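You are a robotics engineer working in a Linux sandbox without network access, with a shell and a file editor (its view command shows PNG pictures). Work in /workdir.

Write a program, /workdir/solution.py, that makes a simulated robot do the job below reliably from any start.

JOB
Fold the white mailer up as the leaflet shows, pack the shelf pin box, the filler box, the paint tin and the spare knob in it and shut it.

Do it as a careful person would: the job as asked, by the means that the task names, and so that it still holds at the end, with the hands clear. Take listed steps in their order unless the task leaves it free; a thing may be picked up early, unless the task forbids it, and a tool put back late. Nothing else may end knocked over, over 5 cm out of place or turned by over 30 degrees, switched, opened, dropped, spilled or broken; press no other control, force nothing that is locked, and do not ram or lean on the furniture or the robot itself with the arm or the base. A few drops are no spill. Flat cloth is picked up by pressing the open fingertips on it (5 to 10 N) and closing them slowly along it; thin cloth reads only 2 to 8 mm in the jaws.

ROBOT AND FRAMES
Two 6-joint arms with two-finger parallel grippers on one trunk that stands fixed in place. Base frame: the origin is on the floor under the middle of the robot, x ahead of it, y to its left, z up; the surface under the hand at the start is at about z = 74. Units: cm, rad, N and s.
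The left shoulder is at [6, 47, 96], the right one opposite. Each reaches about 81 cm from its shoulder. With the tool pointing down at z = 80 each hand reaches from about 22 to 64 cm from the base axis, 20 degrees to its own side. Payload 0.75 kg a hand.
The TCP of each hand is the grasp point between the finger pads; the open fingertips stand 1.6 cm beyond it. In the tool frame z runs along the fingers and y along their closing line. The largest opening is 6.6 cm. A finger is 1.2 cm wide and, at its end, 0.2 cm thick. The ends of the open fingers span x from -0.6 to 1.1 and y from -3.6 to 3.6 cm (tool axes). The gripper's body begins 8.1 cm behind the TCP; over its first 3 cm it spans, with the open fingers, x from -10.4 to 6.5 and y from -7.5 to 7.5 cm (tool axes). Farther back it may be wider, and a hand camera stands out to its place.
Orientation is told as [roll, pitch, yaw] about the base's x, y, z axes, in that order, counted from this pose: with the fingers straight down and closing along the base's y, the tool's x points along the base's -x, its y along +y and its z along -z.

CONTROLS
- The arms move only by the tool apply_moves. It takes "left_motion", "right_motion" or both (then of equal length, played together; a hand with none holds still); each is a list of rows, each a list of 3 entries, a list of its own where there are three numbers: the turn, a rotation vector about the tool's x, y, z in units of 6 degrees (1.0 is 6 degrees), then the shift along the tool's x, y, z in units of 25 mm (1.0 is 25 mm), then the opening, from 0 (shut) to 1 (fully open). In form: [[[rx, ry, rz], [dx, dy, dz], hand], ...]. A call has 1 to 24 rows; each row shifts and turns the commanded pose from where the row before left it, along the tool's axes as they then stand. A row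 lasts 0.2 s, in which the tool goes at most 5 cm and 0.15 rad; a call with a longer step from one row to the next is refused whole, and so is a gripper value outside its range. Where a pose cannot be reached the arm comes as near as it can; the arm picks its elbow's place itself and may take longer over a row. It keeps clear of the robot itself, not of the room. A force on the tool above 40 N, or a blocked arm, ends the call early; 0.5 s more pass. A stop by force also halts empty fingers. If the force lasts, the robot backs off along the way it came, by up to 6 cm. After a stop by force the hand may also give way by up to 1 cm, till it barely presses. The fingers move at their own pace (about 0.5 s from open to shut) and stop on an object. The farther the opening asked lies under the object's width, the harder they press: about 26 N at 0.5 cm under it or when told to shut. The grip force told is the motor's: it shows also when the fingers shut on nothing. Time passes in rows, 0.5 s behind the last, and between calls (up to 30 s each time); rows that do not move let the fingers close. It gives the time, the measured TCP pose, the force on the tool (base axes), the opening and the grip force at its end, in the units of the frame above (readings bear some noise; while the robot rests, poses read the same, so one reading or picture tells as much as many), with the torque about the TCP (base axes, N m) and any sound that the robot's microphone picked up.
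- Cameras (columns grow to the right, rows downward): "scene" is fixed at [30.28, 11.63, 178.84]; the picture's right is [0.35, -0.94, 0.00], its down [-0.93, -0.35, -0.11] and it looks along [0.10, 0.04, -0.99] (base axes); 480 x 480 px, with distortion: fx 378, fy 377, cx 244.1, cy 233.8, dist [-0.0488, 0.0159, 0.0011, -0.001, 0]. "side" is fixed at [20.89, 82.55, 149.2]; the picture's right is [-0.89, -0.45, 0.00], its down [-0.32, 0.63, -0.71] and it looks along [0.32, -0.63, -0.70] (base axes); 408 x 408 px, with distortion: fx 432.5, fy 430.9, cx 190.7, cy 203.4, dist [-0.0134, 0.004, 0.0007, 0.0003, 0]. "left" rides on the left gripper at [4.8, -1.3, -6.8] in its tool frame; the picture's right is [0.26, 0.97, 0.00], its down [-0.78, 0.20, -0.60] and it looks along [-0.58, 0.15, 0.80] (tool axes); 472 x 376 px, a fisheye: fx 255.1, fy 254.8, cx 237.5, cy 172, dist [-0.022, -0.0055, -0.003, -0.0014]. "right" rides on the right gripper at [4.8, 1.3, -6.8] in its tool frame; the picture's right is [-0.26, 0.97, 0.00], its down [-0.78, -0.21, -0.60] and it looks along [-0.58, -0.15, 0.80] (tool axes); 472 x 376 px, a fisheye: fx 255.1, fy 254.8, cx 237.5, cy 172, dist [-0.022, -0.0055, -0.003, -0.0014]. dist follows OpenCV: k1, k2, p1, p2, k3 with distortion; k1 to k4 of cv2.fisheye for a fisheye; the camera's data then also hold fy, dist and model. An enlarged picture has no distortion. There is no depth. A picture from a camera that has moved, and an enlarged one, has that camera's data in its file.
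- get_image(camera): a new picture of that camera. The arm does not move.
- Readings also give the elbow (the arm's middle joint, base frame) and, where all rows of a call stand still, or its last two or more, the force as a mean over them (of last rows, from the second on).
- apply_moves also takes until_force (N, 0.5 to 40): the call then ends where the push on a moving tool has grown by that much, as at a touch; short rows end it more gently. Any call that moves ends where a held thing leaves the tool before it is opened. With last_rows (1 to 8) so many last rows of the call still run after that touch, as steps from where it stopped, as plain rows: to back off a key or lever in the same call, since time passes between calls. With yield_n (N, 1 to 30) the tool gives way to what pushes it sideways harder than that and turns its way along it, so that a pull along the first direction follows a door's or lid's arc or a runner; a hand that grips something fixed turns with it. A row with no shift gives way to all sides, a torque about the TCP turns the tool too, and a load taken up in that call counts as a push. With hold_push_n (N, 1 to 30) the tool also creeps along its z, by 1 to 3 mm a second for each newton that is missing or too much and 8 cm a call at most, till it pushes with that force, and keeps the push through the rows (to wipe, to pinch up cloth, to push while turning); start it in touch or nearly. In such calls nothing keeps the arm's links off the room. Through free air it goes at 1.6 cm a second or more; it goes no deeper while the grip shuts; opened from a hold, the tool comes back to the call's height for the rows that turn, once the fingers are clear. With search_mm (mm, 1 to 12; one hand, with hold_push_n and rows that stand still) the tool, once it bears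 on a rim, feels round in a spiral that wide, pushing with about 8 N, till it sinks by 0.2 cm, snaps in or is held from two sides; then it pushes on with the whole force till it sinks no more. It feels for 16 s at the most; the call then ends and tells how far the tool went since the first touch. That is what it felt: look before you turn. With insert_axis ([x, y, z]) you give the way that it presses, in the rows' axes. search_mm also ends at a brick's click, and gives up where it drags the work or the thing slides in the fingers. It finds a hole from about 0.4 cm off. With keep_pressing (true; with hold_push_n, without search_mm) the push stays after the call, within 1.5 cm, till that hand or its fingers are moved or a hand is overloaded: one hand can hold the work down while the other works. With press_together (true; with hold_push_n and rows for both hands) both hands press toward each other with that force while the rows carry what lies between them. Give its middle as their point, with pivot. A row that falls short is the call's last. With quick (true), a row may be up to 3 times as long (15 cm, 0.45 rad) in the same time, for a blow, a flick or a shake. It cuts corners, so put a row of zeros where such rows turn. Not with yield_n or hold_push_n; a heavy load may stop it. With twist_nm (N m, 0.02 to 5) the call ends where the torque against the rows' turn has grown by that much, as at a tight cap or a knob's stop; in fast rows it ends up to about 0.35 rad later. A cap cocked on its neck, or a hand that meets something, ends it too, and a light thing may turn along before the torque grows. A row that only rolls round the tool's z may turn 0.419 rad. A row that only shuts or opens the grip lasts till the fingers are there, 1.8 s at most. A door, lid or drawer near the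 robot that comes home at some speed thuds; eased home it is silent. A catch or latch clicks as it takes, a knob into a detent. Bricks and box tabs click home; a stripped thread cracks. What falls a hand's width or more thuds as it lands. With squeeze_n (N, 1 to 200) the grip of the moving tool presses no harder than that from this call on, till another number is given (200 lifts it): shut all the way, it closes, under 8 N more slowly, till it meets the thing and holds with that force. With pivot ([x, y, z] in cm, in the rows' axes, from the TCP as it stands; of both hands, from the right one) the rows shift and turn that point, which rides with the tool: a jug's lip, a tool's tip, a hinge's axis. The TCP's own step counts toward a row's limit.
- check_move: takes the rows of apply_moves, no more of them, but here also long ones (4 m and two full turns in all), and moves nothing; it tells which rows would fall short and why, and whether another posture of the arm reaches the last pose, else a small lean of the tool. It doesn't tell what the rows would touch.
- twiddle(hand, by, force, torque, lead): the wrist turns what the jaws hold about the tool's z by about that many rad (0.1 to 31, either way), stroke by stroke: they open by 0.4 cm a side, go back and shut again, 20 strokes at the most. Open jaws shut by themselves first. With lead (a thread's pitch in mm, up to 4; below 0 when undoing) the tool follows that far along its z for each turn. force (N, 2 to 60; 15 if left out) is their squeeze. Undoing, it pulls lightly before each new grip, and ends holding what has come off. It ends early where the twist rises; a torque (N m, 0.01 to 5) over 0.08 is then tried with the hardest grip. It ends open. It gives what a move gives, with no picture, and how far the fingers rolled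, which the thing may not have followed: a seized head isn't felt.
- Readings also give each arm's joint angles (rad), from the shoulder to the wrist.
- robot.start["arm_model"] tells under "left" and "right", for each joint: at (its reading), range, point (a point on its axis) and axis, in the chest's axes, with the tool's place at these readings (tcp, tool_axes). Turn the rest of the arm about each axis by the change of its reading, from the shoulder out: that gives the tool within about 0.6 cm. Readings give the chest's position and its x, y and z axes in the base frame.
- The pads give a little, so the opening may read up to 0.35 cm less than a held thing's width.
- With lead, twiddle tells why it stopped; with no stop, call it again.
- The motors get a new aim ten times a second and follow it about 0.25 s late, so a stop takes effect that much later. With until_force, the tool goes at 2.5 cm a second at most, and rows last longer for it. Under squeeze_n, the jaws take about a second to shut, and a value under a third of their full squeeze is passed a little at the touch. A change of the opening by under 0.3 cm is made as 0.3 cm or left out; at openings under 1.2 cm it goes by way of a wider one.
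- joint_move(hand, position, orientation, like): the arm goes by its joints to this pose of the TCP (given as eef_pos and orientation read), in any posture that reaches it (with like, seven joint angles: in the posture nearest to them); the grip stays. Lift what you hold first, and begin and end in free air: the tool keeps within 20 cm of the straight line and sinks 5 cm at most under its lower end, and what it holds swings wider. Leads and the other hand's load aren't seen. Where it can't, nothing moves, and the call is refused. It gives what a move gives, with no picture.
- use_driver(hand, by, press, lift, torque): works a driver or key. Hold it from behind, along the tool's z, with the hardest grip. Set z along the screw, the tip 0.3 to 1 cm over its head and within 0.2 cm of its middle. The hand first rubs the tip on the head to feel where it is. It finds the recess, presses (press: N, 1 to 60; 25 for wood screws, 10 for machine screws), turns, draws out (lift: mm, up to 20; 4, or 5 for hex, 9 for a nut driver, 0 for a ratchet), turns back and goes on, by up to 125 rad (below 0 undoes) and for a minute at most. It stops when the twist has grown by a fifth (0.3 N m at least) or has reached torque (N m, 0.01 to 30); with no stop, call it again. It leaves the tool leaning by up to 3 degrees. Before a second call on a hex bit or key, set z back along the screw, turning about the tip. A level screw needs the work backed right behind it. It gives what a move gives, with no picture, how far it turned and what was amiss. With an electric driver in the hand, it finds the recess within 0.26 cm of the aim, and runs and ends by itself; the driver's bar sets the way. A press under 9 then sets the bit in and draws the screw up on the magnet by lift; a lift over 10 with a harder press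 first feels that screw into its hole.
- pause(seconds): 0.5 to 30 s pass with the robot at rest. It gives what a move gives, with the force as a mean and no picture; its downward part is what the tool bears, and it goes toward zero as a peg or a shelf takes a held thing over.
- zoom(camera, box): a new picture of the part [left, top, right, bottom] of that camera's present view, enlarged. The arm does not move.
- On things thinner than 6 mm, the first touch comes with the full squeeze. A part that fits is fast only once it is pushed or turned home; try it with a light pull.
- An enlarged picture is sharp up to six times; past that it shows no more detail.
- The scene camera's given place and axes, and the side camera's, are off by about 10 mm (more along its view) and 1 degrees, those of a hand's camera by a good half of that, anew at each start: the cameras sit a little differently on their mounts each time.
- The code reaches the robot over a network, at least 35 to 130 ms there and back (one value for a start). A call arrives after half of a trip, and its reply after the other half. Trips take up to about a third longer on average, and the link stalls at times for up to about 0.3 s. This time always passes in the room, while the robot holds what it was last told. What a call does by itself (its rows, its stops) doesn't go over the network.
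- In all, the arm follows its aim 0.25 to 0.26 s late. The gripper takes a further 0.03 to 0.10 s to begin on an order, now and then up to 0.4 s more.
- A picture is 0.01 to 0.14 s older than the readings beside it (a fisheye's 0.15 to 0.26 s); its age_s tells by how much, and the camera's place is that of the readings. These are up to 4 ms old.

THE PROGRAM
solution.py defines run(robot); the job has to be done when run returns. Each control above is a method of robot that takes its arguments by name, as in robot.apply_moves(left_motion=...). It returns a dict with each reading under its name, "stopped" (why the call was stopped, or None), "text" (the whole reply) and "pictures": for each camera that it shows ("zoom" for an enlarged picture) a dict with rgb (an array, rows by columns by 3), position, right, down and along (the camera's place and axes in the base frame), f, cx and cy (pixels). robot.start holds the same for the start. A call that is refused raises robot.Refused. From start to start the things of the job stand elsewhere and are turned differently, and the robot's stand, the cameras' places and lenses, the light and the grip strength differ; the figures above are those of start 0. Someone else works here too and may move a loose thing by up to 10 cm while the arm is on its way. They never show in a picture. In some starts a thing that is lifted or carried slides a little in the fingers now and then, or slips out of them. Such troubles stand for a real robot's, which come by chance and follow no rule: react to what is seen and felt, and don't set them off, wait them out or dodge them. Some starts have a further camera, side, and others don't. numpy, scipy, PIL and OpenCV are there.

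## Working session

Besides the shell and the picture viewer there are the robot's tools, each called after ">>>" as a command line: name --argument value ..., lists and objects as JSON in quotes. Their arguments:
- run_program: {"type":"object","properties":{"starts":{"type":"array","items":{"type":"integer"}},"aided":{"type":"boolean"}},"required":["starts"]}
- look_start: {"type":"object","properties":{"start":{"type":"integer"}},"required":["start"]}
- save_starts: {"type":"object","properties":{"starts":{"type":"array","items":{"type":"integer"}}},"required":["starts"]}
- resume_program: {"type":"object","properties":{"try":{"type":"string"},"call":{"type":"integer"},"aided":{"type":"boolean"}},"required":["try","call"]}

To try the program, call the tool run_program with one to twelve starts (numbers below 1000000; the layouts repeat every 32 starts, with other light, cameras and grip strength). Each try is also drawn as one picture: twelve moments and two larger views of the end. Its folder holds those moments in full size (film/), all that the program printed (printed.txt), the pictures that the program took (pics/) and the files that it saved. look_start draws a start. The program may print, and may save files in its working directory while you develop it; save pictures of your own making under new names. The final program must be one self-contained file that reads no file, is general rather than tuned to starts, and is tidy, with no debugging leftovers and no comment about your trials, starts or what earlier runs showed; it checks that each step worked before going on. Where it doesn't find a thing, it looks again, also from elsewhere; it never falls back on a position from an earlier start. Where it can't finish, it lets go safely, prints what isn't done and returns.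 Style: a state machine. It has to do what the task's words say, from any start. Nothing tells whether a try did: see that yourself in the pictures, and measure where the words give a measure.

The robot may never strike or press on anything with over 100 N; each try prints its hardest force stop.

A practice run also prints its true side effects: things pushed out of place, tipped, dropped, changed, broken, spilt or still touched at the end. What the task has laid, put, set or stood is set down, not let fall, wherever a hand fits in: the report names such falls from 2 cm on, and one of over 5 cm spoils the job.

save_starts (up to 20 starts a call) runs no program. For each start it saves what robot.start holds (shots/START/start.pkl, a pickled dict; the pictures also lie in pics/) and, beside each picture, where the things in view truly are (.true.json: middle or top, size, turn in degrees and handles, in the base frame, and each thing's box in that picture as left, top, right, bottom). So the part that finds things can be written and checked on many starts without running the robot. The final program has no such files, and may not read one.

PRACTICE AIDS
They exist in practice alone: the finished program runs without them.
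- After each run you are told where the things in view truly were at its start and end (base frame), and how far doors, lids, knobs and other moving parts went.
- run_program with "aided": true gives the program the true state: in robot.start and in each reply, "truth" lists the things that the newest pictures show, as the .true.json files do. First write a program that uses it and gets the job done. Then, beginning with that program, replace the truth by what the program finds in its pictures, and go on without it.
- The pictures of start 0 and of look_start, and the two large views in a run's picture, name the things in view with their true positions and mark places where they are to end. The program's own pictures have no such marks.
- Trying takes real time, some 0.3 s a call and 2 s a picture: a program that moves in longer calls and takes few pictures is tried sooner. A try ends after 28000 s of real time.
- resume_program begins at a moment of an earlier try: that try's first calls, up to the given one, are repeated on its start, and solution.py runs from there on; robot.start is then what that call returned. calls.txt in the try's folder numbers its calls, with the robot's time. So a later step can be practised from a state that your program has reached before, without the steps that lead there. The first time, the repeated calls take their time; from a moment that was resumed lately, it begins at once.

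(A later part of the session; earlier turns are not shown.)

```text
truly, parts that move: white mailer front wall turns from 90 (shut) to 0 (open) degrees: 0 at the start, -0.1 to 139.6 on the way, 89.1 at the end; white mailer left front ear turns from 90 (shut) to 0 (open) degrees: -0 at the start, -8 to 153.4 on the way, 89.5 at the end; white mailer right front ear turns from 90 (shut) to 0 (open) degrees: -0 at the start, -9.4 to 153.7 on the way, 89.5 at the end; white mailer left outer wall turns from 90 (shut) to 0 (open) degrees: -0 at the start, -1 to 90.4 on the way, 89.5 at the end; white mailer right outer wall turns from 90 (shut) to 0 (open) degrees: -0 at the start, -0.1 to 90.4 on the way, 89.5 at the end; white mailer back wall turns from 90 (shut) to 0 (open) degrees: -0 at the start, -0.3 to 138.7 on the way, 91.3 at the end; white mailer left wall top turns from 90 (shut) to 0 (open) degrees: 0 at the start, -0.1 to 98.6 on the way, 93.9 at the end; white mailer right wall top turns from 90 (shut) to 0 (open) degrees: 0 at the start, -0.1 to 99.3 on the way, 94.1 at the end
The mailer is folded, packed and shut.

start 1024: the program ran to its end; ended at 1128 s after 603 calls; force stops 0; side effects: none; picture: runs/074_start1024/film.png
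truly, at the start (base frame, cm): white mailer middle [49.4, 24.3, 74.1], turned 16.0 degrees; shelf pin box middle [41.0, -12.2, 75.4], turned 175.0 degrees; white mailer inside top [49.3, 24.7, 74.3], turned 16.0 degrees; filler box middle [33.5, -10.2, 75.3], turned -102.0 degrees; paint tin middle [42.5, -2.8, 75.5], turned 171.0 degrees; spare knob middle [35.2, -1.1, 75.5], turned 171.0 degrees; white mailer left inner wall middle [31.9, 19.3, 74.1], turned to 0.0 degrees (shut 90.0, open 0.0); white mailer left wall top middle [35.0, 20.2, 74.1], turned to 0.0 degrees (shut 90.0, open 0.0); white mailer left outer wall middle [38.1, 21.1, 74.1], turned to -0.0 degrees (shut 90.0, open 0.0); white mailer left front ear middle [41.2, 13.5, 74.1], turned to -0.0 degrees (shut 90.0, open 0.0); white mailer left back ear middle [36.7, 29.2, 74.1], turned to 0.0 degrees (shut 90.0, open 0.0); shallow blue tray middle [38.1, -6.9, 74.7], turned 171.0 degrees; white mailer left lid wing middle [35.4, 37.5, 74.1], turned to 0.0 degrees (shut 90.0, open 0.0); white mailer front wall middle [51.7, 16.3, 74.1], turned to 0.0 degrees (shut 90.0, open 0.0); white mailer back wall middle [47.1, 32.3, 74.1], turned to -0.0 degrees (shut 90.0, open 0.0); white mailer lid middle [44.9, 40.1, 74.1], turned to -0.0 degrees (shut 90.0, open 0.0)
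truly, at the end (base frame, cm): white mailer middle [47.4, 16.0, 74.1], turned -39.0 degrees; shelf pin box middle [49.9, 14.3, 75.3], turned 49.0 degrees; white mailer inside top [47.6, 16.4, 74.3], turned -39.0 degrees; filler box middle [44.3, 19.1, 75.2], turned 47.0 degrees; paint tin middle [48.1, 18.4, 75.4], turned -114.0 degrees; spare knob middle [45.1, 15.9, 75.4], turned 129.0 degrees; white mailer left wall top middle [40.8, 21.5, 79.9], turned to 93.4 degrees (shut 90.0, open 0.0); white mailer left back ear middle [42.7, 23.7, 76.9], turned to 89.5 degrees (shut 90.0, open 0.0); white mailer left outer wall middle [40.5, 21.7, 77.1], turned to 89.5 degrees (shut 90.0, open 0.0); white mailer left lid wing middle [41.6, 20.9, 77.6], turned to 94.8 degrees (shut 90.0, open 0.0); white mailer left inner wall middle [41.1, 21.2, 77.1], turned to 85.8 degrees (shut 90.0, open 0.0); white mailer left front ear middle [38.8, 19.1, 76.9], turned to 89.5 degrees (shut 90.0, open 0.0); white mailer back wall middle [50.8, 20.2, 77.1], turned to 91.3 degrees (shut 90.0, open 0.0); white mailer lid middle [47.4, 16.1, 79.7], turned to 91.2 degrees (shut 90.0, open 0.0)
truly, parts that move: white mailer left inner wall turns from 90 (shut) to 0 (open) degrees: 0 at the start, -0.2 to 101.1 on the way, 85.8 at the end; white mailer left wall top turns from 90 (shut) to 0 (open) degrees: 0 at the start, -0.5 to 98.9 on the way, 93.4 at the end; white mailer left outer wall turns from 90 (shut) to 0 (open) degrees: -0 at the start, -0.2 to 90.4 on the way, 89.5 at the end; white mailer left front ear turns from 90 (shut) to 0 (open) degrees: -0 at the start, -15.3 to 158.7 on the way, 89.5 at the end; white mailer left back ear turns from 90 (shut) to 0 (open) degrees: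 0 at the start, -5.9 to 154.1 on the way, 89.5 at the end; white mailer left lid wing turns from 90 (shut) to 0 (open) degrees: 0 at the start, 0 to 162.2 on the way, 94.8 at the end; white mailer front wall turns from 90 (shut) to 0 (open) degrees: 0 at the start, 0 to 141.8 on the way, 89.1 at the end; white mailer back wall turns from 90 (shut) to 0 (open) degrees: -0 at the start, -0.4 to 138.4 on the way, 91.3 at the end
Trouble while closing the sides: the mailer is not where it was expected
The mailer is folded, packed and shut.

start 1097: the program ran to its end; ended at 1345 s after 713 calls; force stops 0; side effects: none; picture: runs/074_start1097/film.png
truly, at the start (base frame, cm): white mailer middle [46.1, 20.5, 74.1], turned -67.0 degrees; shelf pin box middle [47.5, -12.7, 75.4], turned -14.0 degrees; white mailer inside top [46.5, 20.6, 74.3], turned -67.0 degrees; filler box middle [54.6, -15.8, 75.3], turned 69.0 degrees; paint tin middle [44.5, -21.8, 75.5], turned -18.0 degrees; spare knob middle [51.6, -24.5, 75.5], turned -18.0 degrees; shallow blue tray middle [49.5, -18.4, 74.7], turned -18.0 degrees; white mailer front wall middle [38.5, 17.2, 74.1], turned to 0.0 degrees (shut 90.0, open 0.0); white mailer right front ear middle [42.8, 7.3, 74.1], turned to -0.0 degrees (shut 90.0, open 0.0); white mailer right outer wall middle [50.7, 9.7, 74.1], turned to -0.0 degrees (shut 90.0, open 0.0); white mailer left front ear middle [34.3, 27.3, 74.1], turned to -0.0 degrees (shut 90.0, open 0.0); white mailer right wall top middle [52.0, 6.7, 74.1], turned to 0.0 degrees (shut 90.0, open 0.0); white mailer right inner wall middle [53.2, 3.8, 74.1], turned to 0.0 degrees (shut 90.0, open 0.0); white mailer left outer wall middle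 [41.5, 31.3, 74.1], turned to -0.0 degrees (shut 90.0, open 0.0); white mailer back wall middle [53.7, 23.7, 74.1], turned to -0.0 degrees (shut 90.0, open 0.0); white mailer right back ear middle [57.9, 13.7, 74.1], turned to 0.0 degrees (shut 90.0, open 0.0)
truly, at the end (base frame, cm): white mailer middle [48.8, 13.0, 74.1], turned -49.0 degrees; shelf pin box middle [51.9, 11.3, 75.3], turned 43.0 degrees; white mailer inside top [49.1, 13.3, 74.3], turned -49.0 degrees; filler box middle [45.7, 17.0, 75.2], turned 42.0 degrees; paint tin middle [50.8, 15.9, 75.4], turned -37.0 degrees; spare knob middle [47.1, 12.7, 75.4], turned 152.0 degrees; white mailer left wall top middle [43.2, 19.4, 79.9], turned to 93.2 degrees (shut 90.0, open 0.0); white mailer left back ear middle [45.4, 21.4, 76.9], turned to 89.5 degrees (shut 90.0, open 0.0); white mailer left outer wall middle [43.0, 19.7, 77.1], turned to 89.5 degrees (shut 90.0, open 0.0); white mailer left lid wing middle [43.9, 18.7, 77.6], turned to 93.7 degrees (shut 90.0, open 0.0); white mailer left inner wall middle [43.4, 19.1, 77.1], turned to 86.1 degrees (shut 90.0, open 0.0); shallow blue tray middle [49.5, -18.4, 74.7], turned -18.0 degrees; white mailer left front ear middle [40.9, 17.4, 76.9], turned to 89.5 degrees (shut 90.0, open 0.0); white mailer lid middle [48.8, 13.0, 79.7], turned to 91.2 degrees (shut 90.0, open 0.0); white mailer back wall middle [52.8, 16.5, 77.1], turned to 91.3 degrees (shut 90.0, open 0.0)
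truly, parts that move: white mailer front wall turns from 90 (shut) to 0 (open) degrees: 0 at the start, 0 to 138.2 on the way, 89.1 at the end; white mailer right front ear turns from 90 (shut) to 0 (open) degrees: -0 at the start, -4.2 to 153.7 on the way, 89.5 at the end; white mailer right outer wall turns from 90 (shut) to 0 (open) degrees: -0 at the start, -0.1 to 90.4 on the way, 89.6 at the end; white mailer left front ear turns from 90 (shut) to 0 (open) degrees: -0 at the start, -6.1 to 148.5 on the way, 89.5 at the end; white mailer right wall top turns from 90 (shut) to 0 (open) degrees: 0 at the start, -0.1 to 99.2 on the way, 81.9 at the end; white mailer right inner wall turns from 90 (shut) to 0 (open) degrees: 0 at the start, -0.2 to 100.8 on the way, 97.3 at the end; white mailer left outer wall turns from 90 (shut) to 0 (open) degrees: -0 at the start, -0.8 to 90.5 on the way, 89.5 at the end; white mailer back wall turns from 90 (shut) to 0 (open) degrees: -0 at the start, -0.4 to 137.7 on the way, 91.3 at the end
The mailer is folded, packed and shut.

start 1095: the program ran to its end; ended at 1216 s after 640 calls; force stops 0; side effects: none; picture: runs/074_start1095/film.png
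truly, at the start (base frame, cm): white mailer middle [41.6, 24.2, 74.1], turned 36.0 degrees; shelf pin box middle [44.5, -9.5, 75.4], turned -107.0 degrees; white mailer inside top [41.3, 24.6, 74.3], turned 36.0 degrees; filler box middle [40.9, -16.4, 75.3], turned -24.0 degrees; paint tin middle [35.5, -6.0, 75.5], turned -111.0 degrees; spare knob middle [32.4, -12.8, 75.5], turned -111.0 degrees; shallow blue tray middle [38.6, -11.2, 74.7], turned -111.0 degrees; white mailer back wall middle [36.7, 30.9, 74.1], turned to -0.0 degrees (shut 90.0, open 0.0); white mailer right outer wall middle [51.0, 31.2, 74.1], turned to -0.0 degrees (shut 90.0, open 0.0); white mailer right back ear middle [45.5, 37.2, 74.1], turned to 0.0 degrees (shut 90.0, open 0.0); white mailer front wall middle [46.5, 17.6, 74.1], turned to 0.0 degrees (shut 90.0, open 0.0); white mailer right wall top middle [53.7, 33.1, 74.1], turned to 0.0 degrees (shut 90.0, open 0.0); white mailer right front ear middle [55.2, 24.1, 74.1], turned to -0.0 degrees (shut 90.0, open 0.0); white mailer right inner wall middle [56.2, 35.0, 74.1], turned to 0.0 degrees (shut 90.0, open 0.0); white mailer left outer wall middle [32.1, 17.3, 74.1], turned to -0.0 degrees (shut 90.0, open 0.0); white mailer lid middle [31.8, 37.5, 74.1], turned to -0.0 degrees (shut 90.0, open 0.0)
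truly, at the end (base frame, cm): white mailer middle [48.6, 14.7, 74.1], turned -49.0 degrees; shelf pin box middle [51.1, 12.7, 75.3], turned 39.0 degrees; white mailer inside top [48.9, 14.9, 74.3], turned -49.0 degrees; filler box middle [45.9, 19.0, 75.2], turned -141.0 degrees; paint tin middle [50.8, 17.2, 75.4], turned 84.0 degrees; spare knob middle [46.1, 15.1, 75.4], turned -24.0 degrees; white mailer left wall top middle [43.0, 21.1, 79.9], turned to 94.0 degrees (shut 90.0, open 0.0); white mailer left back ear middle [45.2, 23.0, 76.9], turned to 89.5 degrees (shut 90.0, open 0.0); white mailer left outer wall middle [42.8, 21.3, 77.1], turned to 89.5 degrees (shut 90.0, open 0.0); white mailer left lid wing middle [43.7, 20.3, 77.6], turned to 96.8 degrees (shut 90.0, open 0.0); white mailer left inner wall middle [43.3, 20.8, 77.1], turned to 85.2 degrees (shut 90.0, open 0.0); white mailer left front ear middle [40.7, 19.1, 76.9], turned to 89.5 degrees (shut 90.0, open 0.0); white mailer lid middle [48.6, 14.7, 79.7], turned to 91.2 degrees (shut 90.0, open 0.0); white mailer back wall middle [52.6, 18.2, 77.1], turned to 91.3 degrees (shut 90.0, open 0.0); shallow blue tray middle [38.7, -11.1, 74.7], turned -111.0 degrees
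truly, parts that move: white mailer back wall turns from 90 (shut) to 0 (open) degrees: -0 at the start, -0.4 to 138.6 on the way, 91.3 at the end; white mailer right outer wall turns from 90 (shut) to 0 (open) degrees: -0 at the start, -0 to 90.4 on the way, 89.5 at the end; white mailer right back ear turns from 90 (shut) to 0 (open) degrees: 0 at the start, -6.7 to 151 on the way, 89.5 at the end; white mailer front wall turns from 90 (shut) to 0 (open) degrees: 0 at the start, 0 to 140.3 on the way, 89.1 at the end; white mailer right wall top turns from 90 (shut) to 0 (open) degrees: 0 at the start, -0.1 to 99.4 on the way, 89.3 at the end; white mailer right front ear turns from 90 (shut) to 0 (open) degrees: -0 at the start, -10.7 to 153.6 on the way, 89.5 at the end; white mailer right inner wall turns from 90 (shut) to 0 (open) degrees: 0 at the start, 0 to 108.4 on the way, 90 at the end; white mailer left outer wall turns from 90 (shut) to 0 (open) degrees: -0 at the start, -0.1 to 90.4 on the way, 89.5 at the end
The mailer is folded, packed and shut.

start 1005: the program ran to its end; ended at 1248 s after 633 calls; force stops 0; side effects: none; picture: runs/074_start1005/film.png
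truly, at the start (base frame, cm): white mailer middle [43.0, 25.9, 74.1], turned -58.0 degrees; shelf pin box middle [39.9, -3.1, 75.4], turned -75.0 degrees; white mailer inside top [43.4, 26.1, 74.3], turned -58.0 degrees; filler box middle [40.6, -10.8, 75.3], turned 8.0 degrees; paint tin middle [30.5, -4.9, 75.5], turned -79.0 degrees; spare knob middle [31.5, -12.3, 75.5], turned -79.0 degrees; white mailer front wall middle [36.0, 21.5, 74.1], turned to 0.0 degrees (shut 90.0, open 0.0); white mailer left front ear middle [30.3, 30.7, 74.1], turned to -0.0 degrees (shut 90.0, open 0.0); white mailer right front ear middle [41.9, 12.3, 74.1], turned to -0.0 degrees (shut 90.0, open 0.0); white mailer left outer wall middle [36.8, 35.8, 74.1], turned to -0.0 degrees (shut 90.0, open 0.0); shallow blue tray middle [35.9, -7.6, 74.7], turned -79.0 degrees; white mailer right outer wall middle [49.3, 15.9, 74.1], turned to -0.0 degrees (shut 90.0, open 0.0); white mailer left wall top middle [35.1, 38.6, 74.1], turned to 0.0 degrees (shut 90.0, open 0.0); white mailer back wall middle [50.1, 30.3, 74.1], turned to -0.0 degrees (shut 90.0, open 0.0); white mailer right wall top middle [51.0, 13.2, 74.1], turned to 0.0 degrees (shut 90.0, open 0.0); white mailer left inner wall middle [33.4, 41.3, 74.1], turned to 0.0 degrees (shut 90.0, open 0.0)
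truly, at the end (base frame, cm): white mailer middle [45.2, 15.7, 74.1], turned 138.0 degrees; shelf pin box middle [42.2, 17.6, 75.3], turned 47.0 degrees; white mailer inside top [44.9, 15.4, 74.3], turned 138.0 degrees; filler box middle [48.1, 11.9, 75.2], turned 48.0 degrees; paint tin middle [44.3, 12.5, 75.4], turned -93.0 degrees; spare knob middle [47.1, 15.8, 75.4], turned -146.0 degrees; white mailer right wall top middle [38.8, 21.4, 79.9], turned to 93.5 degrees (shut 90.0, open 0.0); white mailer right front ear middle [40.9, 23.7, 76.9], turned to 89.5 degrees (shut 90.0, open 0.0); white mailer right outer wall middle [38.6, 21.6, 77.1], turned to 89.5 degrees (shut 90.0, open 0.0); white mailer right lid wing middle [39.5, 20.8, 77.6], turned to 91.4 degrees (shut 90.0, open 0.0); white mailer right inner wall middle [39.1, 21.2, 77.1], turned to 85.8 degrees (shut 90.0, open 0.0); white mailer right back ear middle [36.9, 19.2, 76.9], turned to 89.5 degrees (shut 90.0, open 0.0); white mailer front wall middle [48.8, 19.8, 77.0], turned to 89.1 degrees (shut 90.0, open 0.0); white mailer tuck flap middle [48.6, 19.6, 76.9], turned to 88.3 degrees (shut 90.0, open 0.0); white mailer lid middle [45.2, 15.7, 79.7], turned to 91.2 degrees (shut 90.0, open 0.0)
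truly, parts that move: white mailer front wall turns from 90 (shut) to 0 (open) degrees: 0 at the start, 0 to 140.1 on the way, 89.1 at the end; white mailer left front ear turns from 90 (shut) to 0 (open) degrees: -0 at the start, -8.9 to 152.9 on the way, 89.5 at the end; white mailer right front ear turns from 90 (shut) to 0 (open) degrees: -0 at the start, -10.1 to 157.6 on the way, 89.5 at the end; white mailer left outer wall turns from 90 (shut) to 0 (open) degrees: -0 at the start, -0.1 to 90.5 on the way, 89.5 at the end; white mailer right outer wall turns from 90 (shut) to 0 (open) degrees: -0 at the start, -0 to 90.5 on the way, 89.5 at the end; white mailer left wall top turns from 90 (shut) to 0 (open) degrees: 0 at the start, -0.1 to 99.2 on the way, 93.4 at the end; white mailer back wall turns from 90 (shut) to 0 (open) degrees: -0 at the start, -0.1 to 138.6 on the way, 91.3 at the end; white mailer right wall top turns from 90 (shut) to 0 (open) degrees: 0 at the start, -0.1 to 98.8 on the way, 93.5 at the end
Trouble while packing the things: stopped in row 4 (left hand): the held thing left the tool; the commanded pose is now the measured one
The mailer is folded, packed and shut.

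start 1084: the program ran to its end; ended at 1239 s after 647 calls; force stops 0; side effects: none; picture: runs/074_start1084/film.png
truly, at the start (base frame, cm): white mailer middle [38.7, 35.4, 74.1], turned -70.0 degrees; shelf pin box middle [42.0, 3.0, 75.4], turned -50.0 degrees; white mailer inside top [39.1, 35.5, 74.3], turned -70.0 degrees; filler box middle [45.9, -3.7, 75.3], turned 33.0 degrees; paint tin middle [34.2, -2.6, 75.5], turned -54.0 degrees; spare knob middle [38.3, -8.9, 75.5], turned -54.0 degrees; shallow blue tray middle [40.3, -2.8, 74.7], turned -54.0 degrees; white mailer front wall middle [30.9, 32.6, 74.1], turned to 0.0 degrees (shut 90.0, open 0.0); white mailer right front ear middle [34.7, 22.4, 74.1], turned to -0.0 degrees (shut 90.0, open 0.0); white mailer right outer wall middle [42.7, 24.3, 74.1], turned to -0.0 degrees (shut 90.0, open 0.0); white mailer right wall top middle [43.7, 21.3, 74.1], turned to 0.0 degrees (shut 90.0, open 0.0); white mailer back wall middle [46.5, 38.2, 74.1], turned to -0.0 degrees (shut 90.0, open 0.0); white mailer right inner wall middle [44.8, 18.3, 74.1], turned to 0.0 degrees (shut 90.0, open 0.0); white mailer left front ear middle [27.4, 42.9, 74.1], turned to -0.0 degrees (shut 90.0, open 0.0); white mailer right back ear middle [50.0, 27.9, 74.1], turned to 0.0 degrees (shut 90.0, open 0.0); white mailer left outer wall middle [34.8, 46.5, 74.1], turned to -0.0 degrees (shut 90.0, open 0.0)
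truly, at the end (base frame, cm): white mailer middle [41.3, 21.7, 74.1], turned 150.0 degrees; shelf pin box middle [37.5, 23.5, 75.3], turned -119.0 degrees; white mailer inside top [41.1, 21.4, 74.3], turned 150.0 degrees; filler box middle [44.8, 19.2, 75.2], turned 59.0 degrees; paint tin middle [40.7, 19.4, 75.4], turned -11.0 degrees; spare knob middle [42.4, 22.5, 75.4], turned -113.0 degrees; white mailer right wall top middle [33.9, 26.0, 79.9], turned to 94.2 degrees (shut 90.0, open 0.0); white mailer right front ear middle [35.4, 28.6, 76.9], turned to 89.5 degrees (shut 90.0, open 0.0); white mailer right lid wing middle [34.6, 25.5, 77.6], turned to 91.4 degrees (shut 90.0, open 0.0); white mailer right outer wall middle [33.6, 26.2, 77.1], turned to 89.5 degrees (shut 90.0, open 0.0); white mailer right inner wall middle [34.2, 25.8, 77.1], turned to 85.0 degrees (shut 90.0, open 0.0); white mailer front wall middle [44.0, 26.4, 77.0], turned to 89.1 degrees (shut 90.0, open 0.0); white mailer tuck flap middle [43.8, 26.2, 76.9], turned to 88.3 degrees (shut 90.0, open 0.0); white mailer lid middle [41.2, 21.7, 79.7], turned to 91.2 degrees (shut 90.0, open 0.0); white mailer right back ear middle [32.4, 23.4, 76.9], turned to 89.5 degrees (shut 90.0, open 0.0); white mailer left wall top middle [48.6, 17.4, 79.9], turned to 94.2 degrees (shut 90.0, open 0.0)
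truly, parts that move: white mailer front wall turns from 90 (shut) to 0 (open) degrees: 0 at the start, 0 to 142.1 on the way, 89.1 at the end; white mailer right front ear turns from 90 (shut) to 0 (open) degrees: -0 at the start, -15.6 to 155.3 on the way, 89.5 at the end; white mailer right outer wall turns from 90 (shut) to 0 (open) degrees: -0 at the start, -0.2 to 90.4 on the way, 89.5 at the end; white mailer right wall top turns from 90 (shut) to 0 (open) degrees: 0 at the start, -0.1 to 99.3 on the way, 94.2 at the end; white mailer back wall turns from 90 (shut) to 0 (open) degrees: -0 at the start, -0.3 to 137.9 on the way, 91.3 at the end; white mailer right inner wall turns from 90 (shut) to 0 (open) degrees: 0 at the start, 0 to 109.8 on the way, 85 at the end; white mailer left front ear turns from 90 (shut) to 0 (open) degrees: -0 at the start, -15.3 to 149.4 on the way, 89.5 at the end; white mailer right back ear turns from 90 (shut) to 0 (open) degrees: 0 at the start, -1.4 to 155.6 on the way, 89.5 at the end
Trouble while packing the things: a pose is out of reach
The mailer is folded, packed and shut.

start 67: the program ran to its end; ended at 1212 s after 648 calls; force stops 0; side effects: none; picture: runs/074_start67/film.png
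truly, at the start (base frame, cm): white mailer middle [42.1, 33.7, 74.1], turned 171.0 degrees; shelf pin box middle [43.5, -11.0, 75.4], turned -109.0 degrees; white mailer inside top [42.0, 33.3, 74.3], turned 171.0 degrees; filler box middle [39.7, -17.7, 75.3], turned -26.0 degrees; paint tin middle [34.6, -7.2, 75.5], turned -113.0 degrees; spare knob middle [31.3, -14.0, 75.5], turned -113.0 degrees; shallow blue tray middle [37.6, -12.5, 74.7], turned -113.0 degrees; white mailer lid middle [39.4, 17.5, 74.1], turned to -0.0 degrees (shut 90.0, open 0.0); white mailer back wall middle [40.7, 25.5, 74.1], turned to -0.0 degrees (shut 90.0, open 0.0); white mailer right lid wing middle [29.7, 19.0, 74.1], turned to 0.0 degrees (shut 90.0, open 0.0); white mailer right back ear middle [30.0, 27.4, 74.1], turned to 0.0 degrees (shut 90.0, open 0.0); white mailer tuck flap middle [38.2, 9.8, 74.1], turned to -0.0 degrees (shut 90.0, open 0.0); white mailer left lid wing middle [49.1, 15.9, 74.1], turned to 0.0 degrees (shut 90.0, open 0.0); white mailer right outer wall middle [30.5, 35.6, 74.1], turned to -0.0 degrees (shut 90.0, open 0.0); white mailer left back ear middle [51.5, 23.9, 74.1], turned to 0.0 degrees (shut 90.0, open 0.0); white mailer right wall top middle [27.3, 36.2, 74.1], turned to -0.0 degrees (shut 90.0, open 0.0)
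truly, at the end (base frame, cm): white mailer middle [48.4, 13.5, 74.1], turned -47.0 degrees; shelf pin box middle [51.0, 11.5, 75.3], turned -138.0 degrees; white mailer inside top [48.7, 13.8, 74.3], turned -47.0 degrees; filler box middle [45.5, 17.2, 75.2], turned 42.0 degrees; paint tin middle [49.6, 16.0, 75.4], turned -21.0 degrees; spare knob middle [47.0, 13.0, 75.4], turned -115.0 degrees; white mailer left wall top middle [42.7, 19.7, 79.9], turned to 94.3 degrees (shut 90.0, open 0.0); white mailer left back ear middle [44.8, 21.8, 76.9], turned to 89.5 degrees (shut 90.0, open 0.0); white mailer left outer wall middle [42.4, 20.0, 77.1], turned to 89.5 degrees (shut 90.0, open 0.0); white mailer left lid wing middle [43.4, 19.1, 77.6], turned to 95.1 degrees (shut 90.0, open 0.0); white mailer left inner wall middle [42.9, 19.5, 77.1], turned to 85.0 degrees (shut 90.0, open 0.0); white mailer left front ear middle [40.4, 17.7, 76.9], turned to 89.5 degrees (shut 90.0, open 0.0); shallow blue tray middle [37.0, -13.3, 74.7], turned -114.0 degrees; white mailer lid middle [48.5, 13.5, 79.7], turned to 91.4 degrees (shut 90.0, open 0.0); white mailer back wall middle [52.4, 17.1, 77.1], turned to 91.1 degrees (shut 90.0, open 0.0)
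truly, parts that move: white mailer lid turns from 90 (shut) to 0 (open) degrees: -0 at the start, -4.4 to 91.4 on the way, 91.4 at the end; white mailer back wall turns from 90 (shut) to 0 (open) degrees: -0 at the start, -0.2 to 137.3 on the way, 91.1 at the end; white mailer right lid wing turns from 90 (shut) to 0 (open) degrees: 0 at the start, -0.9 to 160 on the way, 92.9 at the end; white mailer right back ear turns from 90 (shut) to 0 (open) degrees: 0 at the start, -3.8 to 148.5 on the way, 89.5 at the end; white mailer tuck flap turns from 90 (shut) to 0 (open) degrees: -0 at the start, -2.3 to 114.7 on the way, 88.1 at the end; white mailer left lid wing turns from 90 (shut) to 0 (open) degrees: 0 at the start, 0 to 162.8 on the way, 95.1 at the end; white mailer right outer wall turns from 90 (shut) to 0 (open) degrees: -0 at the start, -0.1 to 90.4 on the way, 89.5 at the end; white mailer left back ear turns from 90 (shut) to 0 (open) degrees: 0 at the start, -1.3 to 155.7 on the way, 89.5 at the end
The mailer is folded, packed and shut.

start 69: the program ran to its end; ended at 1229 s after 660 calls; force stops 0; side effects: none; picture: runs/074_start69/film.png
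truly, at the start (base frame, cm): white mailer middle [36.3, 36.9, 74.1], turned -117.0 degrees; shelf pin box middle [45.0, -5.2, 75.4], turned -148.0 degrees; white mailer inside top [36.6, 36.7, 74.3], turned -117.0 degrees; filler box middle [37.8, -8.1, 75.3], turned -65.0 degrees; paint tin middle [40.5, 3.3, 75.5], turned -152.0 degrees; spare knob middle [33.7, 0.1, 75.5], turned -152.0 degrees; shallow blue tray middle [39.5, -2.7, 74.7], turned -152.0 degrees; white mailer back wall middle [43.7, 33.1, 74.1], turned to -0.0 degrees (shut 90.0, open 0.0); white mailer left back ear middle [48.4, 42.9, 74.1], turned to 0.0 degrees (shut 90.0, open 0.0); white mailer left outer wall middle [41.6, 47.4, 74.1], turned to -0.0 degrees (shut 90.0, open 0.0); white mailer left wall top middle [43.0, 50.3, 74.1], turned to 0.0 degrees (shut 90.0, open 0.0); white mailer lid middle [51.0, 29.5, 74.1], turned to -0.0 degrees (shut 90.0, open 0.0); white mailer left lid wing middle [55.4, 38.2, 74.1], turned to 0.0 degrees (shut 90.0, open 0.0); white mailer front wall middle [28.9, 40.6, 74.1], turned to 0.0 degrees (shut 90.0, open 0.0); white mailer left front ear middle [33.9, 50.3, 74.1], turned to -0.0 degrees (shut 90.0, open 0.0); white mailer left inner wall middle [44.4, 53.1, 74.1], turned to 0.0 degrees (shut 90.0, open 0.0)
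truly, at the end (base frame, cm): white mailer middle [43.4, 23.2, 74.1], turned 141.0 degrees; shelf pin box middle [39.9, 24.7, 75.3], turned -129.0 degrees; white mailer inside top [43.2, 22.8, 74.3], turned 141.0 degrees; filler box middle [45.7, 19.6, 75.2], turned -129.0 degrees; paint tin middle [41.9, 20.5, 75.4], turned 132.0 degrees; spare knob middle [44.2, 23.5, 75.4], turned -152.0 degrees; white mailer right wall top middle [36.8, 28.5, 79.9], turned to 93.5 degrees (shut 90.0, open 0.0); white mailer right front ear middle [38.7, 30.9, 76.9], turned to 89.5 degrees (shut 90.0, open 0.0); white mailer right outer wall middle [36.5, 28.7, 77.1], turned to 89.5 degrees (shut 90.0, open 0.0); white mailer right lid wing middle [37.4, 27.9, 77.6], turned to 90.3 degrees (shut 90.0, open 0.0); white mailer right inner wall middle [37.1, 28.3, 77.1], turned to 85.8 degrees (shut 90.0, open 0.0); white mailer right back ear middle [34.9, 26.2, 76.9], turned to 89.5 degrees (shut 90.0, open 0.0); white mailer lid middle [43.4, 23.1, 79.7], turned to 91.3 degrees (shut 90.0, open 0.0); white mailer front wall middle [46.8, 27.4, 77.0], turned to 89.2 degrees (shut 90.0, open 0.0); white mailer tuck flap middle [46.7, 27.2, 76.9], turned to 88.3 degrees (shut 90.0, open 0.0); white mailer back wall middle [40.1, 19.0, 77.1], turned to 91.3 degrees (shut 90.0, open 0.0)
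truly, parts that move: white mailer back wall turns from 90 (shut) to 0 (open) degrees: -0 at the start, -0.3 to 138.2 on the way, 91.3 at the end; white mailer left back ear turns from 90 (shut) to 0 (open) degrees: 0 at the start, -1.4 to 148.2 on the way, 89.5 at the end; white mailer left outer wall turns from 90 (shut) to 0 (open) degrees: -0 at the start, -0 to 90.4 on the way, 89.5 at the end; white mailer left wall top turns from 90 (shut) to 0 (open) degrees: 0 at the start, -0.1 to 99.4 on the way, 93.4 at the end; white mailer lid turns from 90 (shut) to 0 (open) degrees: -0 at the start, -4.5 to 91.3 on the way, 91.3 at the end; white mailer left lid wing turns from 90 (shut) to 0 (open) degrees: 0 at the start, 0 to 162.4 on the way, 94.5 at the end; white mailer front wall turns from 90 (shut) to 0 (open) degrees: 0 at the start, 0 to 140 on the way, 89.2 at the end; white mailer left front ear turns from 90 (shut) to 0 (open) degrees: -0 at the start, -8.6 to 156.3 on the way, 89.5 at the end
The mailer is folded, packed and shut.

start 70: the program crashed; ended at 4 s after 5 calls; force stops 0; side effects: none; picture: runs/074_start70/film.png
truly, at the start (base frame, cm): white mailer middle [43.3, 39.6, 74.1], turned -79.0 degrees; shelf pin box middle [44.0, 0.3, 75.4], turned -28.0 degrees; white mailer inside top [43.7, 39.7, 74.3], turned -79.0 degrees; filler box middle [50.1, -4.4, 75.3], turned 55.0 degrees; paint tin middle [38.9, -7.8, 75.5], turned -32.0 degrees; spare knob middle [45.1, -12.1, 75.5], turned -32.0 degrees; white mailer right outer wall middle [45.5, 28.1, 74.1], turned to -0.0 degrees (shut 90.0, open 0.0); white mailer right front ear middle [37.3, 27.4, 74.1], turned to -0.0 degrees (shut 90.0, open 0.0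); white mailer front wall middle [35.2, 38.0, 74.1], turned to 0.0 degrees (shut 90.0, open 0.0); white mailer right wall top middle [46.1, 24.9, 74.1], turned to 0.0 degrees (shut 90.0, open 0.0); white mailer right back ear middle [53.4, 30.5, 74.1], turned to 0.0 degrees (shut 90.0, open 0.0); white mailer back wall middle [51.5, 41.2, 74.1], turned to -0.0 degrees (shut 90.0, open 0.0); white mailer right inner wall middle [46.7, 21.8, 74.1], turned to 0.0 degrees (shut 90.0, open 0.0); white mailer left front ear middle [33.2, 48.7, 74.1], turned to -0.0 degrees (shut 90.0, open 0.0); white mailer left outer wall middle [41.1, 51.1, 74.1], turned to -0.0 degrees (shut 90.0, open 0.0); white mailer left back ear middle [49.3, 51.8, 74.1], turned to 0.0 degrees (shut 90.0, open 0.0)
truly, at the end (base frame, cm): white mailer middle [43.3, 39.6, 74.1], turned -79.0 degrees; shelf pin box middle [44.0, 0.3, 75.4], turned -28.0 degrees; white mailer inside top [43.7, 39.7, 74.3], turned -79.0 degrees; filler box middle [50.1, -4.4, 75.3], turned 55.0 degrees; paint tin middle [38.9, -7.8, 75.5], turned -32.0 degrees; spare knob middle [45.1, -12.1, 75.5], turned -32.0 degrees; white mailer front wall middle [35.2, 38.0, 74.1], turned to 0.0 degrees (shut 90.0, open 0.0); white mailer right front ear middle [37.3, 27.4, 74.1], turned to -0.0 degrees (shut 90.0, open 0.0); white mailer right outer wall middle [45.5, 28.1, 74.1], turned to -0.0 degrees (shut 90.0, open 0.0); white mailer right wall top middle [46.1, 24.9, 74.1], turned to 0.0 degrees (shut 90.0, open 0.0); white mailer back wall middle [51.5, 41.2, 74.1], turned to -0.0 degrees (shut 90.0, open 0.0); white mailer right back ear middle [53.4, 30.5, 74.1], turned to 0.0 degrees (shut 90.0, open 0.0); white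 mailer right inner wall middle [46.7, 21.8, 74.1], turned to 0.0 degrees (shut 90.0, open 0.0); white mailer left front ear middle [33.2, 48.7, 74.1], turned to -0.0 degrees (shut 90.0, open 0.0); white mailer left outer wall middle [41.1, 51.1, 74.1], turned to -0.0 degrees (shut 90.0, open 0.0); white mailer left back ear middle [49.3, 51.8, 74.1], turned to 0.0 degrees (shut 90.0, open 0.0)
truly, parts that move: white mailer right outer wall turns from 90 (shut) to 0 (open) degrees: -0 at the start, -0 to -0 on the way, -0 at the end; white mailer right front ear turns from 90 (shut) to 0 (open) degrees: -0 at the start, -0 to -0 on the way, -0 at the end; white mailer front wall turns from 90 (shut) to 0 (open) degrees: 0 at the start, 0 to 0 on the way, 0 at the end; white mailer right wall top turns from 90 (shut) to 0 (open) degrees: 0 at the start, 0 to 0 on the way, 0 at the end; white mailer right back ear turns from 90 (shut) to 0 (open) degrees: 0 at the start, 0 to 0 on the way, 0 at the end; white mailer back wall turns from 90 (shut) to 0 (open) degrees: -0 at the start, -0 to -0 on the way, -0 at the end; white mailer right inner wall turns from 90 (shut) to 0 (open) degrees: 0 at the start, 0 to 0 on the way, 0 at the end; white mailer left front ear turns from 90 (shut) to 0 (open) degrees: -0 at the start, -0 to -0 on the way, -0 at the end
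Trouble while getting ready: a pose is out of reach
Traceback (most recent call last):
  File "solution.py", line 2521, in run
    Job(robot).run()
    ~~~~~~~~~~~~~~^^
  File "solution.py", line 2508, in run
    self.step()
    ~~~~~~~~~^^
  File "solution.py", line 2497, in step
    self.recover()
    ~~~~~~~~~~~~^^
  File "solution.py", line 2483, in recover
    self.park(arm)
    ~~~~~~~~~^^^^^
  File "solution.py", line 1393, in park
    self.travel(arm, forward(arm.side, PARKED[arm.side]), OPEN, 1)
    ~~~~~~~~~~~^^^^^^^^^^^^^^^^^^^^^^^^^^^^^^^^^^^^^^^^^^^^^^^^^^^
  File "solution.py", line 1322, in travel
    way = route(arm.side, arm.aim + arm.offset, arm.aim_for(T, wrist) + arm.offset, max(gap, arm.gap), self.obstacles(arm),
                                                                                                       ~~~~~~~~~~~~~~^^^^^
  File "solution.py", line 1315, in obstacles
    return np.vstack([apply(self.box.frame, card(self.box.angles)), self.room.points, arm.partner.outline()])
                                                                    ^^^^^^^^^^^^^^^^
AttributeError: 'NoneType' object has no attribute 'points'

start 71: the program ran to its end; ended at 1335 s after 700 calls; force stops 0; side effects: none; picture: runs/074_start71/film.png
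truly, at the start (base frame, cm): white mailer middle [41.6, 24.2, 74.1], turned 36.0 degrees; shelf pin box middle [44.5, -9.5, 75.4], turned -107.0 degrees; white mailer inside top [41.3, 24.6, 74.3], turned 36.0 degrees; filler box middle [40.9, -16.4, 75.3], turned -24.0 degrees; paint tin middle [35.5, -6.0, 75.5], turned -111.0 degrees; spare knob middle [32.4, -12.8, 75.5], turned -111.0 degrees; shallow blue tray middle [38.6, -11.2, 74.7], turned -111.0 degrees; white mailer left outer wall middle [32.1, 17.3, 74.1], turned to -0.0 degrees (shut 90.0, open 0.0); white mailer left front ear middle [37.7, 11.2, 74.1], turned to -0.0 degrees (shut 90.0, open 0.0); white mailer left wall top middle [29.5, 15.4, 74.1], turned to 0.0 degrees (shut 90.0, open 0.0); white mailer front wall middle [46.5, 17.6, 74.1], turned to 0.0 degrees (shut 90.0, open 0.0); white mailer left back ear middle [28.0, 24.4, 74.1], turned to 0.0 degrees (shut 90.0, open 0.0); white mailer left inner wall middle [26.9, 13.5, 74.1], turned to 0.0 degrees (shut 90.0, open 0.0); white mailer back wall middle [36.7, 30.9, 74.1], turned to -0.0 degrees (shut 90.0, open 0.0); white mailer left lid wing middle [23.9, 31.7, 74.1], turned to 0.0 degrees (shut 90.0, open 0.0); white mailer right outer wall middle [51.0, 31.2, 74.1], turned to -0.0 degrees (shut 90.0, open 0.0)
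truly, at the end (base frame, cm): white mailer middle [48.7, 12.6, 74.1], turned -48.0 degrees; shelf pin box middle [51.1, 10.4, 75.3], turned 42.0 degrees; white mailer inside top [49.0, 12.8, 74.3], turned -48.0 degrees; filler box middle [45.9, 16.5, 75.2], turned 40.0 degrees; paint tin middle [50.2, 15.1, 75.4], turned 65.0 degrees; spare knob middle [47.3, 13.2, 75.4], turned -20.0 degrees; white mailer left wall top middle [42.9, 18.9, 79.9], turned to 94.3 degrees (shut 90.0, open 0.0); white mailer left back ear middle [45.1, 20.9, 76.9], turned to 89.5 degrees (shut 90.0, open 0.0); white mailer left outer wall middle [42.7, 19.1, 77.1], turned to 89.5 degrees (shut 90.0, open 0.0); white mailer left inner wall middle [43.2, 18.6, 77.1], turned to 85.0 degrees (shut 90.0, open 0.0); white mailer left lid wing middle [43.7, 18.1, 77.6], turned to 96.8 degrees (shut 90.0, open 0.0); white mailer left front ear middle [40.7, 16.8, 76.9], turned to 89.5 degrees (shut 90.0, open 0.0); shallow blue tray middle [38.7, -11.2, 74.7], turned -111.0 degrees; white mailer lid middle [48.7, 12.6, 79.7], turned to 91.2 degrees (shut 90.0, open 0.0); white mailer back wall middle [52.6, 16.2, 77.1], turned to 91.3 degrees (shut 90.0, open 0.0)
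truly, parts that move: white mailer left outer wall turns from 90 (shut) to 0 (open) degrees: -0 at the start, -0.4 to 90.5 on the way, 89.5 at the end; white mailer left front ear turns from 90 (shut) to 0 (open) degrees: -0 at the start, -9.4 to 156.4 on the way, 89.5 at the end; white mailer left wall top turns from 90 (shut) to 0 (open) degrees: 0 at the start, -0.1 to 99.4 on the way, 94.3 at the end; white mailer front wall turns from 90 (shut) to 0 (open) degrees: 0 at the start, 0 to 140 on the way, 89.1 at the end; white mailer left back ear turns from 90 (shut) to 0 (open) degrees: 0 at the start, -1.4 to 150.6 on the way, 89.5 at the end; white mailer left inner wall turns from 90 (shut) to 0 (open) degrees: 0 at the start, 0 to 99.1 on the way, 85 at the end; white mailer back wall turns from 90 (shut) to 0 (open) degrees: -0 at the start, -0.4 to 138.8 on the way, 91.3 at the end; white mailer left lid wing turns from 90 (shut) to 0 (open) degrees: 0 at the start, 0 to 165.3 on the way, 96.8 at the end
Trouble while packing the things: stopped in row 4 (right hand): the held thing left the tool; the commanded pose is now the measured one
Trouble while packing the things: the shelf pin box is not between the fingers
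The mailer is folded, packed and shut.
```

>>> save_starts --starts '[70]'

```text
shots/70: start.pkl, pics/000_scene.true.json, pics/000_right.true.json, pics/000_left.true.json, pics/000_side.true.json
```

```bash
cd /workdir && cp solution.py keep/solution_074.py && sed -n '/^# -* the arms/,$p' src/10_kin.py | head -150; grep -n "^# ---" src/10_kin.py
```

```text
# ---------------------------------------------------------------- the arms' kinematics

SHOULDER = {'left': np.array([6., 47., 96.]), 'right': np.array([6., -47., 96.])}
UPPER, CRANK, FORE = np.hypot(5.955, 30), np.arctan2(5.955, 30), 30.
TIP = np.array([.3, 0, 1.6])
HAND = TIP + 19.98 * EZ
DOWN = np.diag([-1., 1., -1.])
JOINT_LOW = np.array([-2.9, -1.7, .55, -2.9, -1.72, -2.9])
JOINT_HIGH = np.array([2.9, 1.17, 2.95, 2.9, 2.1, 2.9])
JOINT_SENSE = {'left': [-1, 1, 1, -1, 1, -1], 'right': [1] * 6}    # of the robot's readings
STRAIGHT = .2    # a wrist bent by less cannot follow a path
OPEN = 6.59
FLANK = np.array([1.14, 0, -3.2])    # where the fingers' sides lie on an edge


def elbow_and_wrist(side, q):
    heading = np.stack([np.cos(q[..., 0]), np.sin(q[..., 0]), 0 * q[..., 0]], -1)
    a, b = q[..., 1:2] + CRANK, q[..., 1:2] + q[..., 2:3]
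    elbow = SHOULDER[side] + UPPER * (np.sin(a) * heading + np.cos(a) * EZ)
    return elbow, elbow + FORE * (np.sin(b) * heading + np.cos(b) * EZ)


def forward(side, q):
    R = (spin(2, q[..., 0]) @ spin(1, q[..., 1] + q[..., 2]) @ spin(2, q[..., 3])
         @ spin(1, q[..., 4]) @ spin(2, q[..., 5]))
    return pose(R, elbow_and_wrist(side, q)[1] + R @ HAND)


def inverse(side, T, wrist=1):
    """The joint angles for a pose, with the wrist bent down (1) or up (-1); the arm is stretched toward one too far."""
    d = T[..., :3, 3] - T[..., :3, :3] @ HAND - SHOULDER[side]
    waist = np.arctan2(d[..., 1], d[..., 0])
    bend = np.arccos(np.clip(((d ** 2).sum(-1) - UPPER ** 2 - FORE ** 2) / (2 * UPPER * FORE), -1, 1))
    lean = (np.arctan2(np.hypot(d[..., 0], d[..., 1]), d[..., 2])
            - np.arctan2(FORE * np.sin(bend), UPPER + FORE * np.cos(bend)))
    M = np.swapaxes(spin(2, waist) @ spin(1, lean + bend), -1, -2) @ T[..., :3, :3]
    return np.stack([waist, lean - CRANK, bend + CRANK, np.arctan2(wrist * M[..., 1, 2], wrist * M[..., 0, 2]),
                     wrist * np.arccos(np.clip(M[..., 2, 2], -1, 1)),
                     np.arctan2(wrist * M[..., 2, 1], -wrist * M[..., 2, 0])], -1)


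def joint_room(q):
    """How far the joints are from the ends of their useful ranges."""
    return np.minimum(np.minimum(q - JOINT_LOW, JOINT_HIGH - q).min(-1), abs(q[..., 4]) - STRAIGHT)


def tip_jacobian(side, q):
    return (forward(side, q + 1e-5 * np.eye(6))[:, :3, 3] - forward(side, q)[:3, 3]).T / 1e-5


# ---------------------------------------------------------------- the hand's shape

def hand_boxes(side):
    """Rail, depth camera, its bracket, hand camera and wrist, as low and high corners."""
    y = (-2.6, 0) if side == 'left' else (0, 2.6)
    return np.array([[(-2.8, -7.5, -12.1), (1.7, 7.5, -9.7)], [(-10.7, -2.2, -14.6), (-5.8, 2.2, -10.9)],
                     [(-6, -2, -16), (0, 2, -12)], [(3.2, y[0], -11.1), (6.2, y[1], -8.4)],
                     [(-3.5, -3.5, -23), (3, 3.5, -12)]])


def outside(x, y, z):
    """The signed distance from a box, given how far a point lies beyond its faces in three directions."""
    return (np.sqrt(np.maximum(x, 0) ** 2 + np.maximum(y, 0) ** 2 + np.maximum(z, 0) ** 2)
            + np.minimum(np.maximum(np.maximum(x, y), z), 0))


def columns(points):
    return np.ascontiguousarray(np.moveaxis(points, -1, 0), np.float32)


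def body_distance(side, points):
    """From points in the hand's frame to the hand without its fingers."""
    points = columns(points)
    return np.min([outside(*(np.maximum(low - v, v - high) for v, low, high in zip(points, *box)))
                   for box in hand_boxes(side).tolist()], 0)


def finger_distance(points, gap):
    x, y, z = columns(points)
    y, depth = abs(y) - float(gap) / 2, np.clip(-z, 0, 6.5)
    return outside(np.maximum(x - .2 * depth, -x - .35 * depth) - .5, np.maximum(.096 * depth - y, y - .2 - .42 * depth),
                   np.maximum(z, -z - 10))


@functools.lru_cache()
def body_corners(side):
    return np.array([[box[i, 0], box[j, 1], box[k, 2]] for box in hand_boxes(side)
                     for i in (0, 1) for j in (0, 1) for k in (0, 1)])


def finger_corners(gap):
    return np.array([[x, s * (gap / 2 + y), z] for s in (1, -1)
                     for x, y, z in ((-.5, 0, 0), (.5, 0, 0), (-2.2, 2.9, -6.5), (1.5, 2.9, -6.5))])


def arm_outline(side, q, gap):
    """Points on an arm and its hand, for the other arm to keep clear of."""
    elbow, wrist = elbow_and_wrist(side, q)
    corners = np.vstack([body_corners(side), finger_corners(gap)])
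    spine = np.vstack([np.linspace(SHOULDER[side], elbow, 8), np.linspace(elbow, wrist, 10)])
    return np.vstack([apply(forward(side, q), corners), *(spine + 4 * e for e in np.vstack([np.eye(3), -np.eye(3)]))])


def segment_distance(a, b, points):
    length = np.linalg.norm(b - a, axis=-1, keepdims=True)
    way = (b - a) / length
    along = way @ points.T - dot(a, way)
    square = (points ** 2).sum(1) - 2 * a @ points.T + dot(a, a)
    return np.sqrt(abs(square - along ** 2 + (along - np.clip(along, 0, length)) ** 2))
23:# ---------------------------------------------------------------- geometry
114:# ---------------------------------------------------------------- the arms' kinematics
164:# ---------------------------------------------------------------- the hand's shape
```

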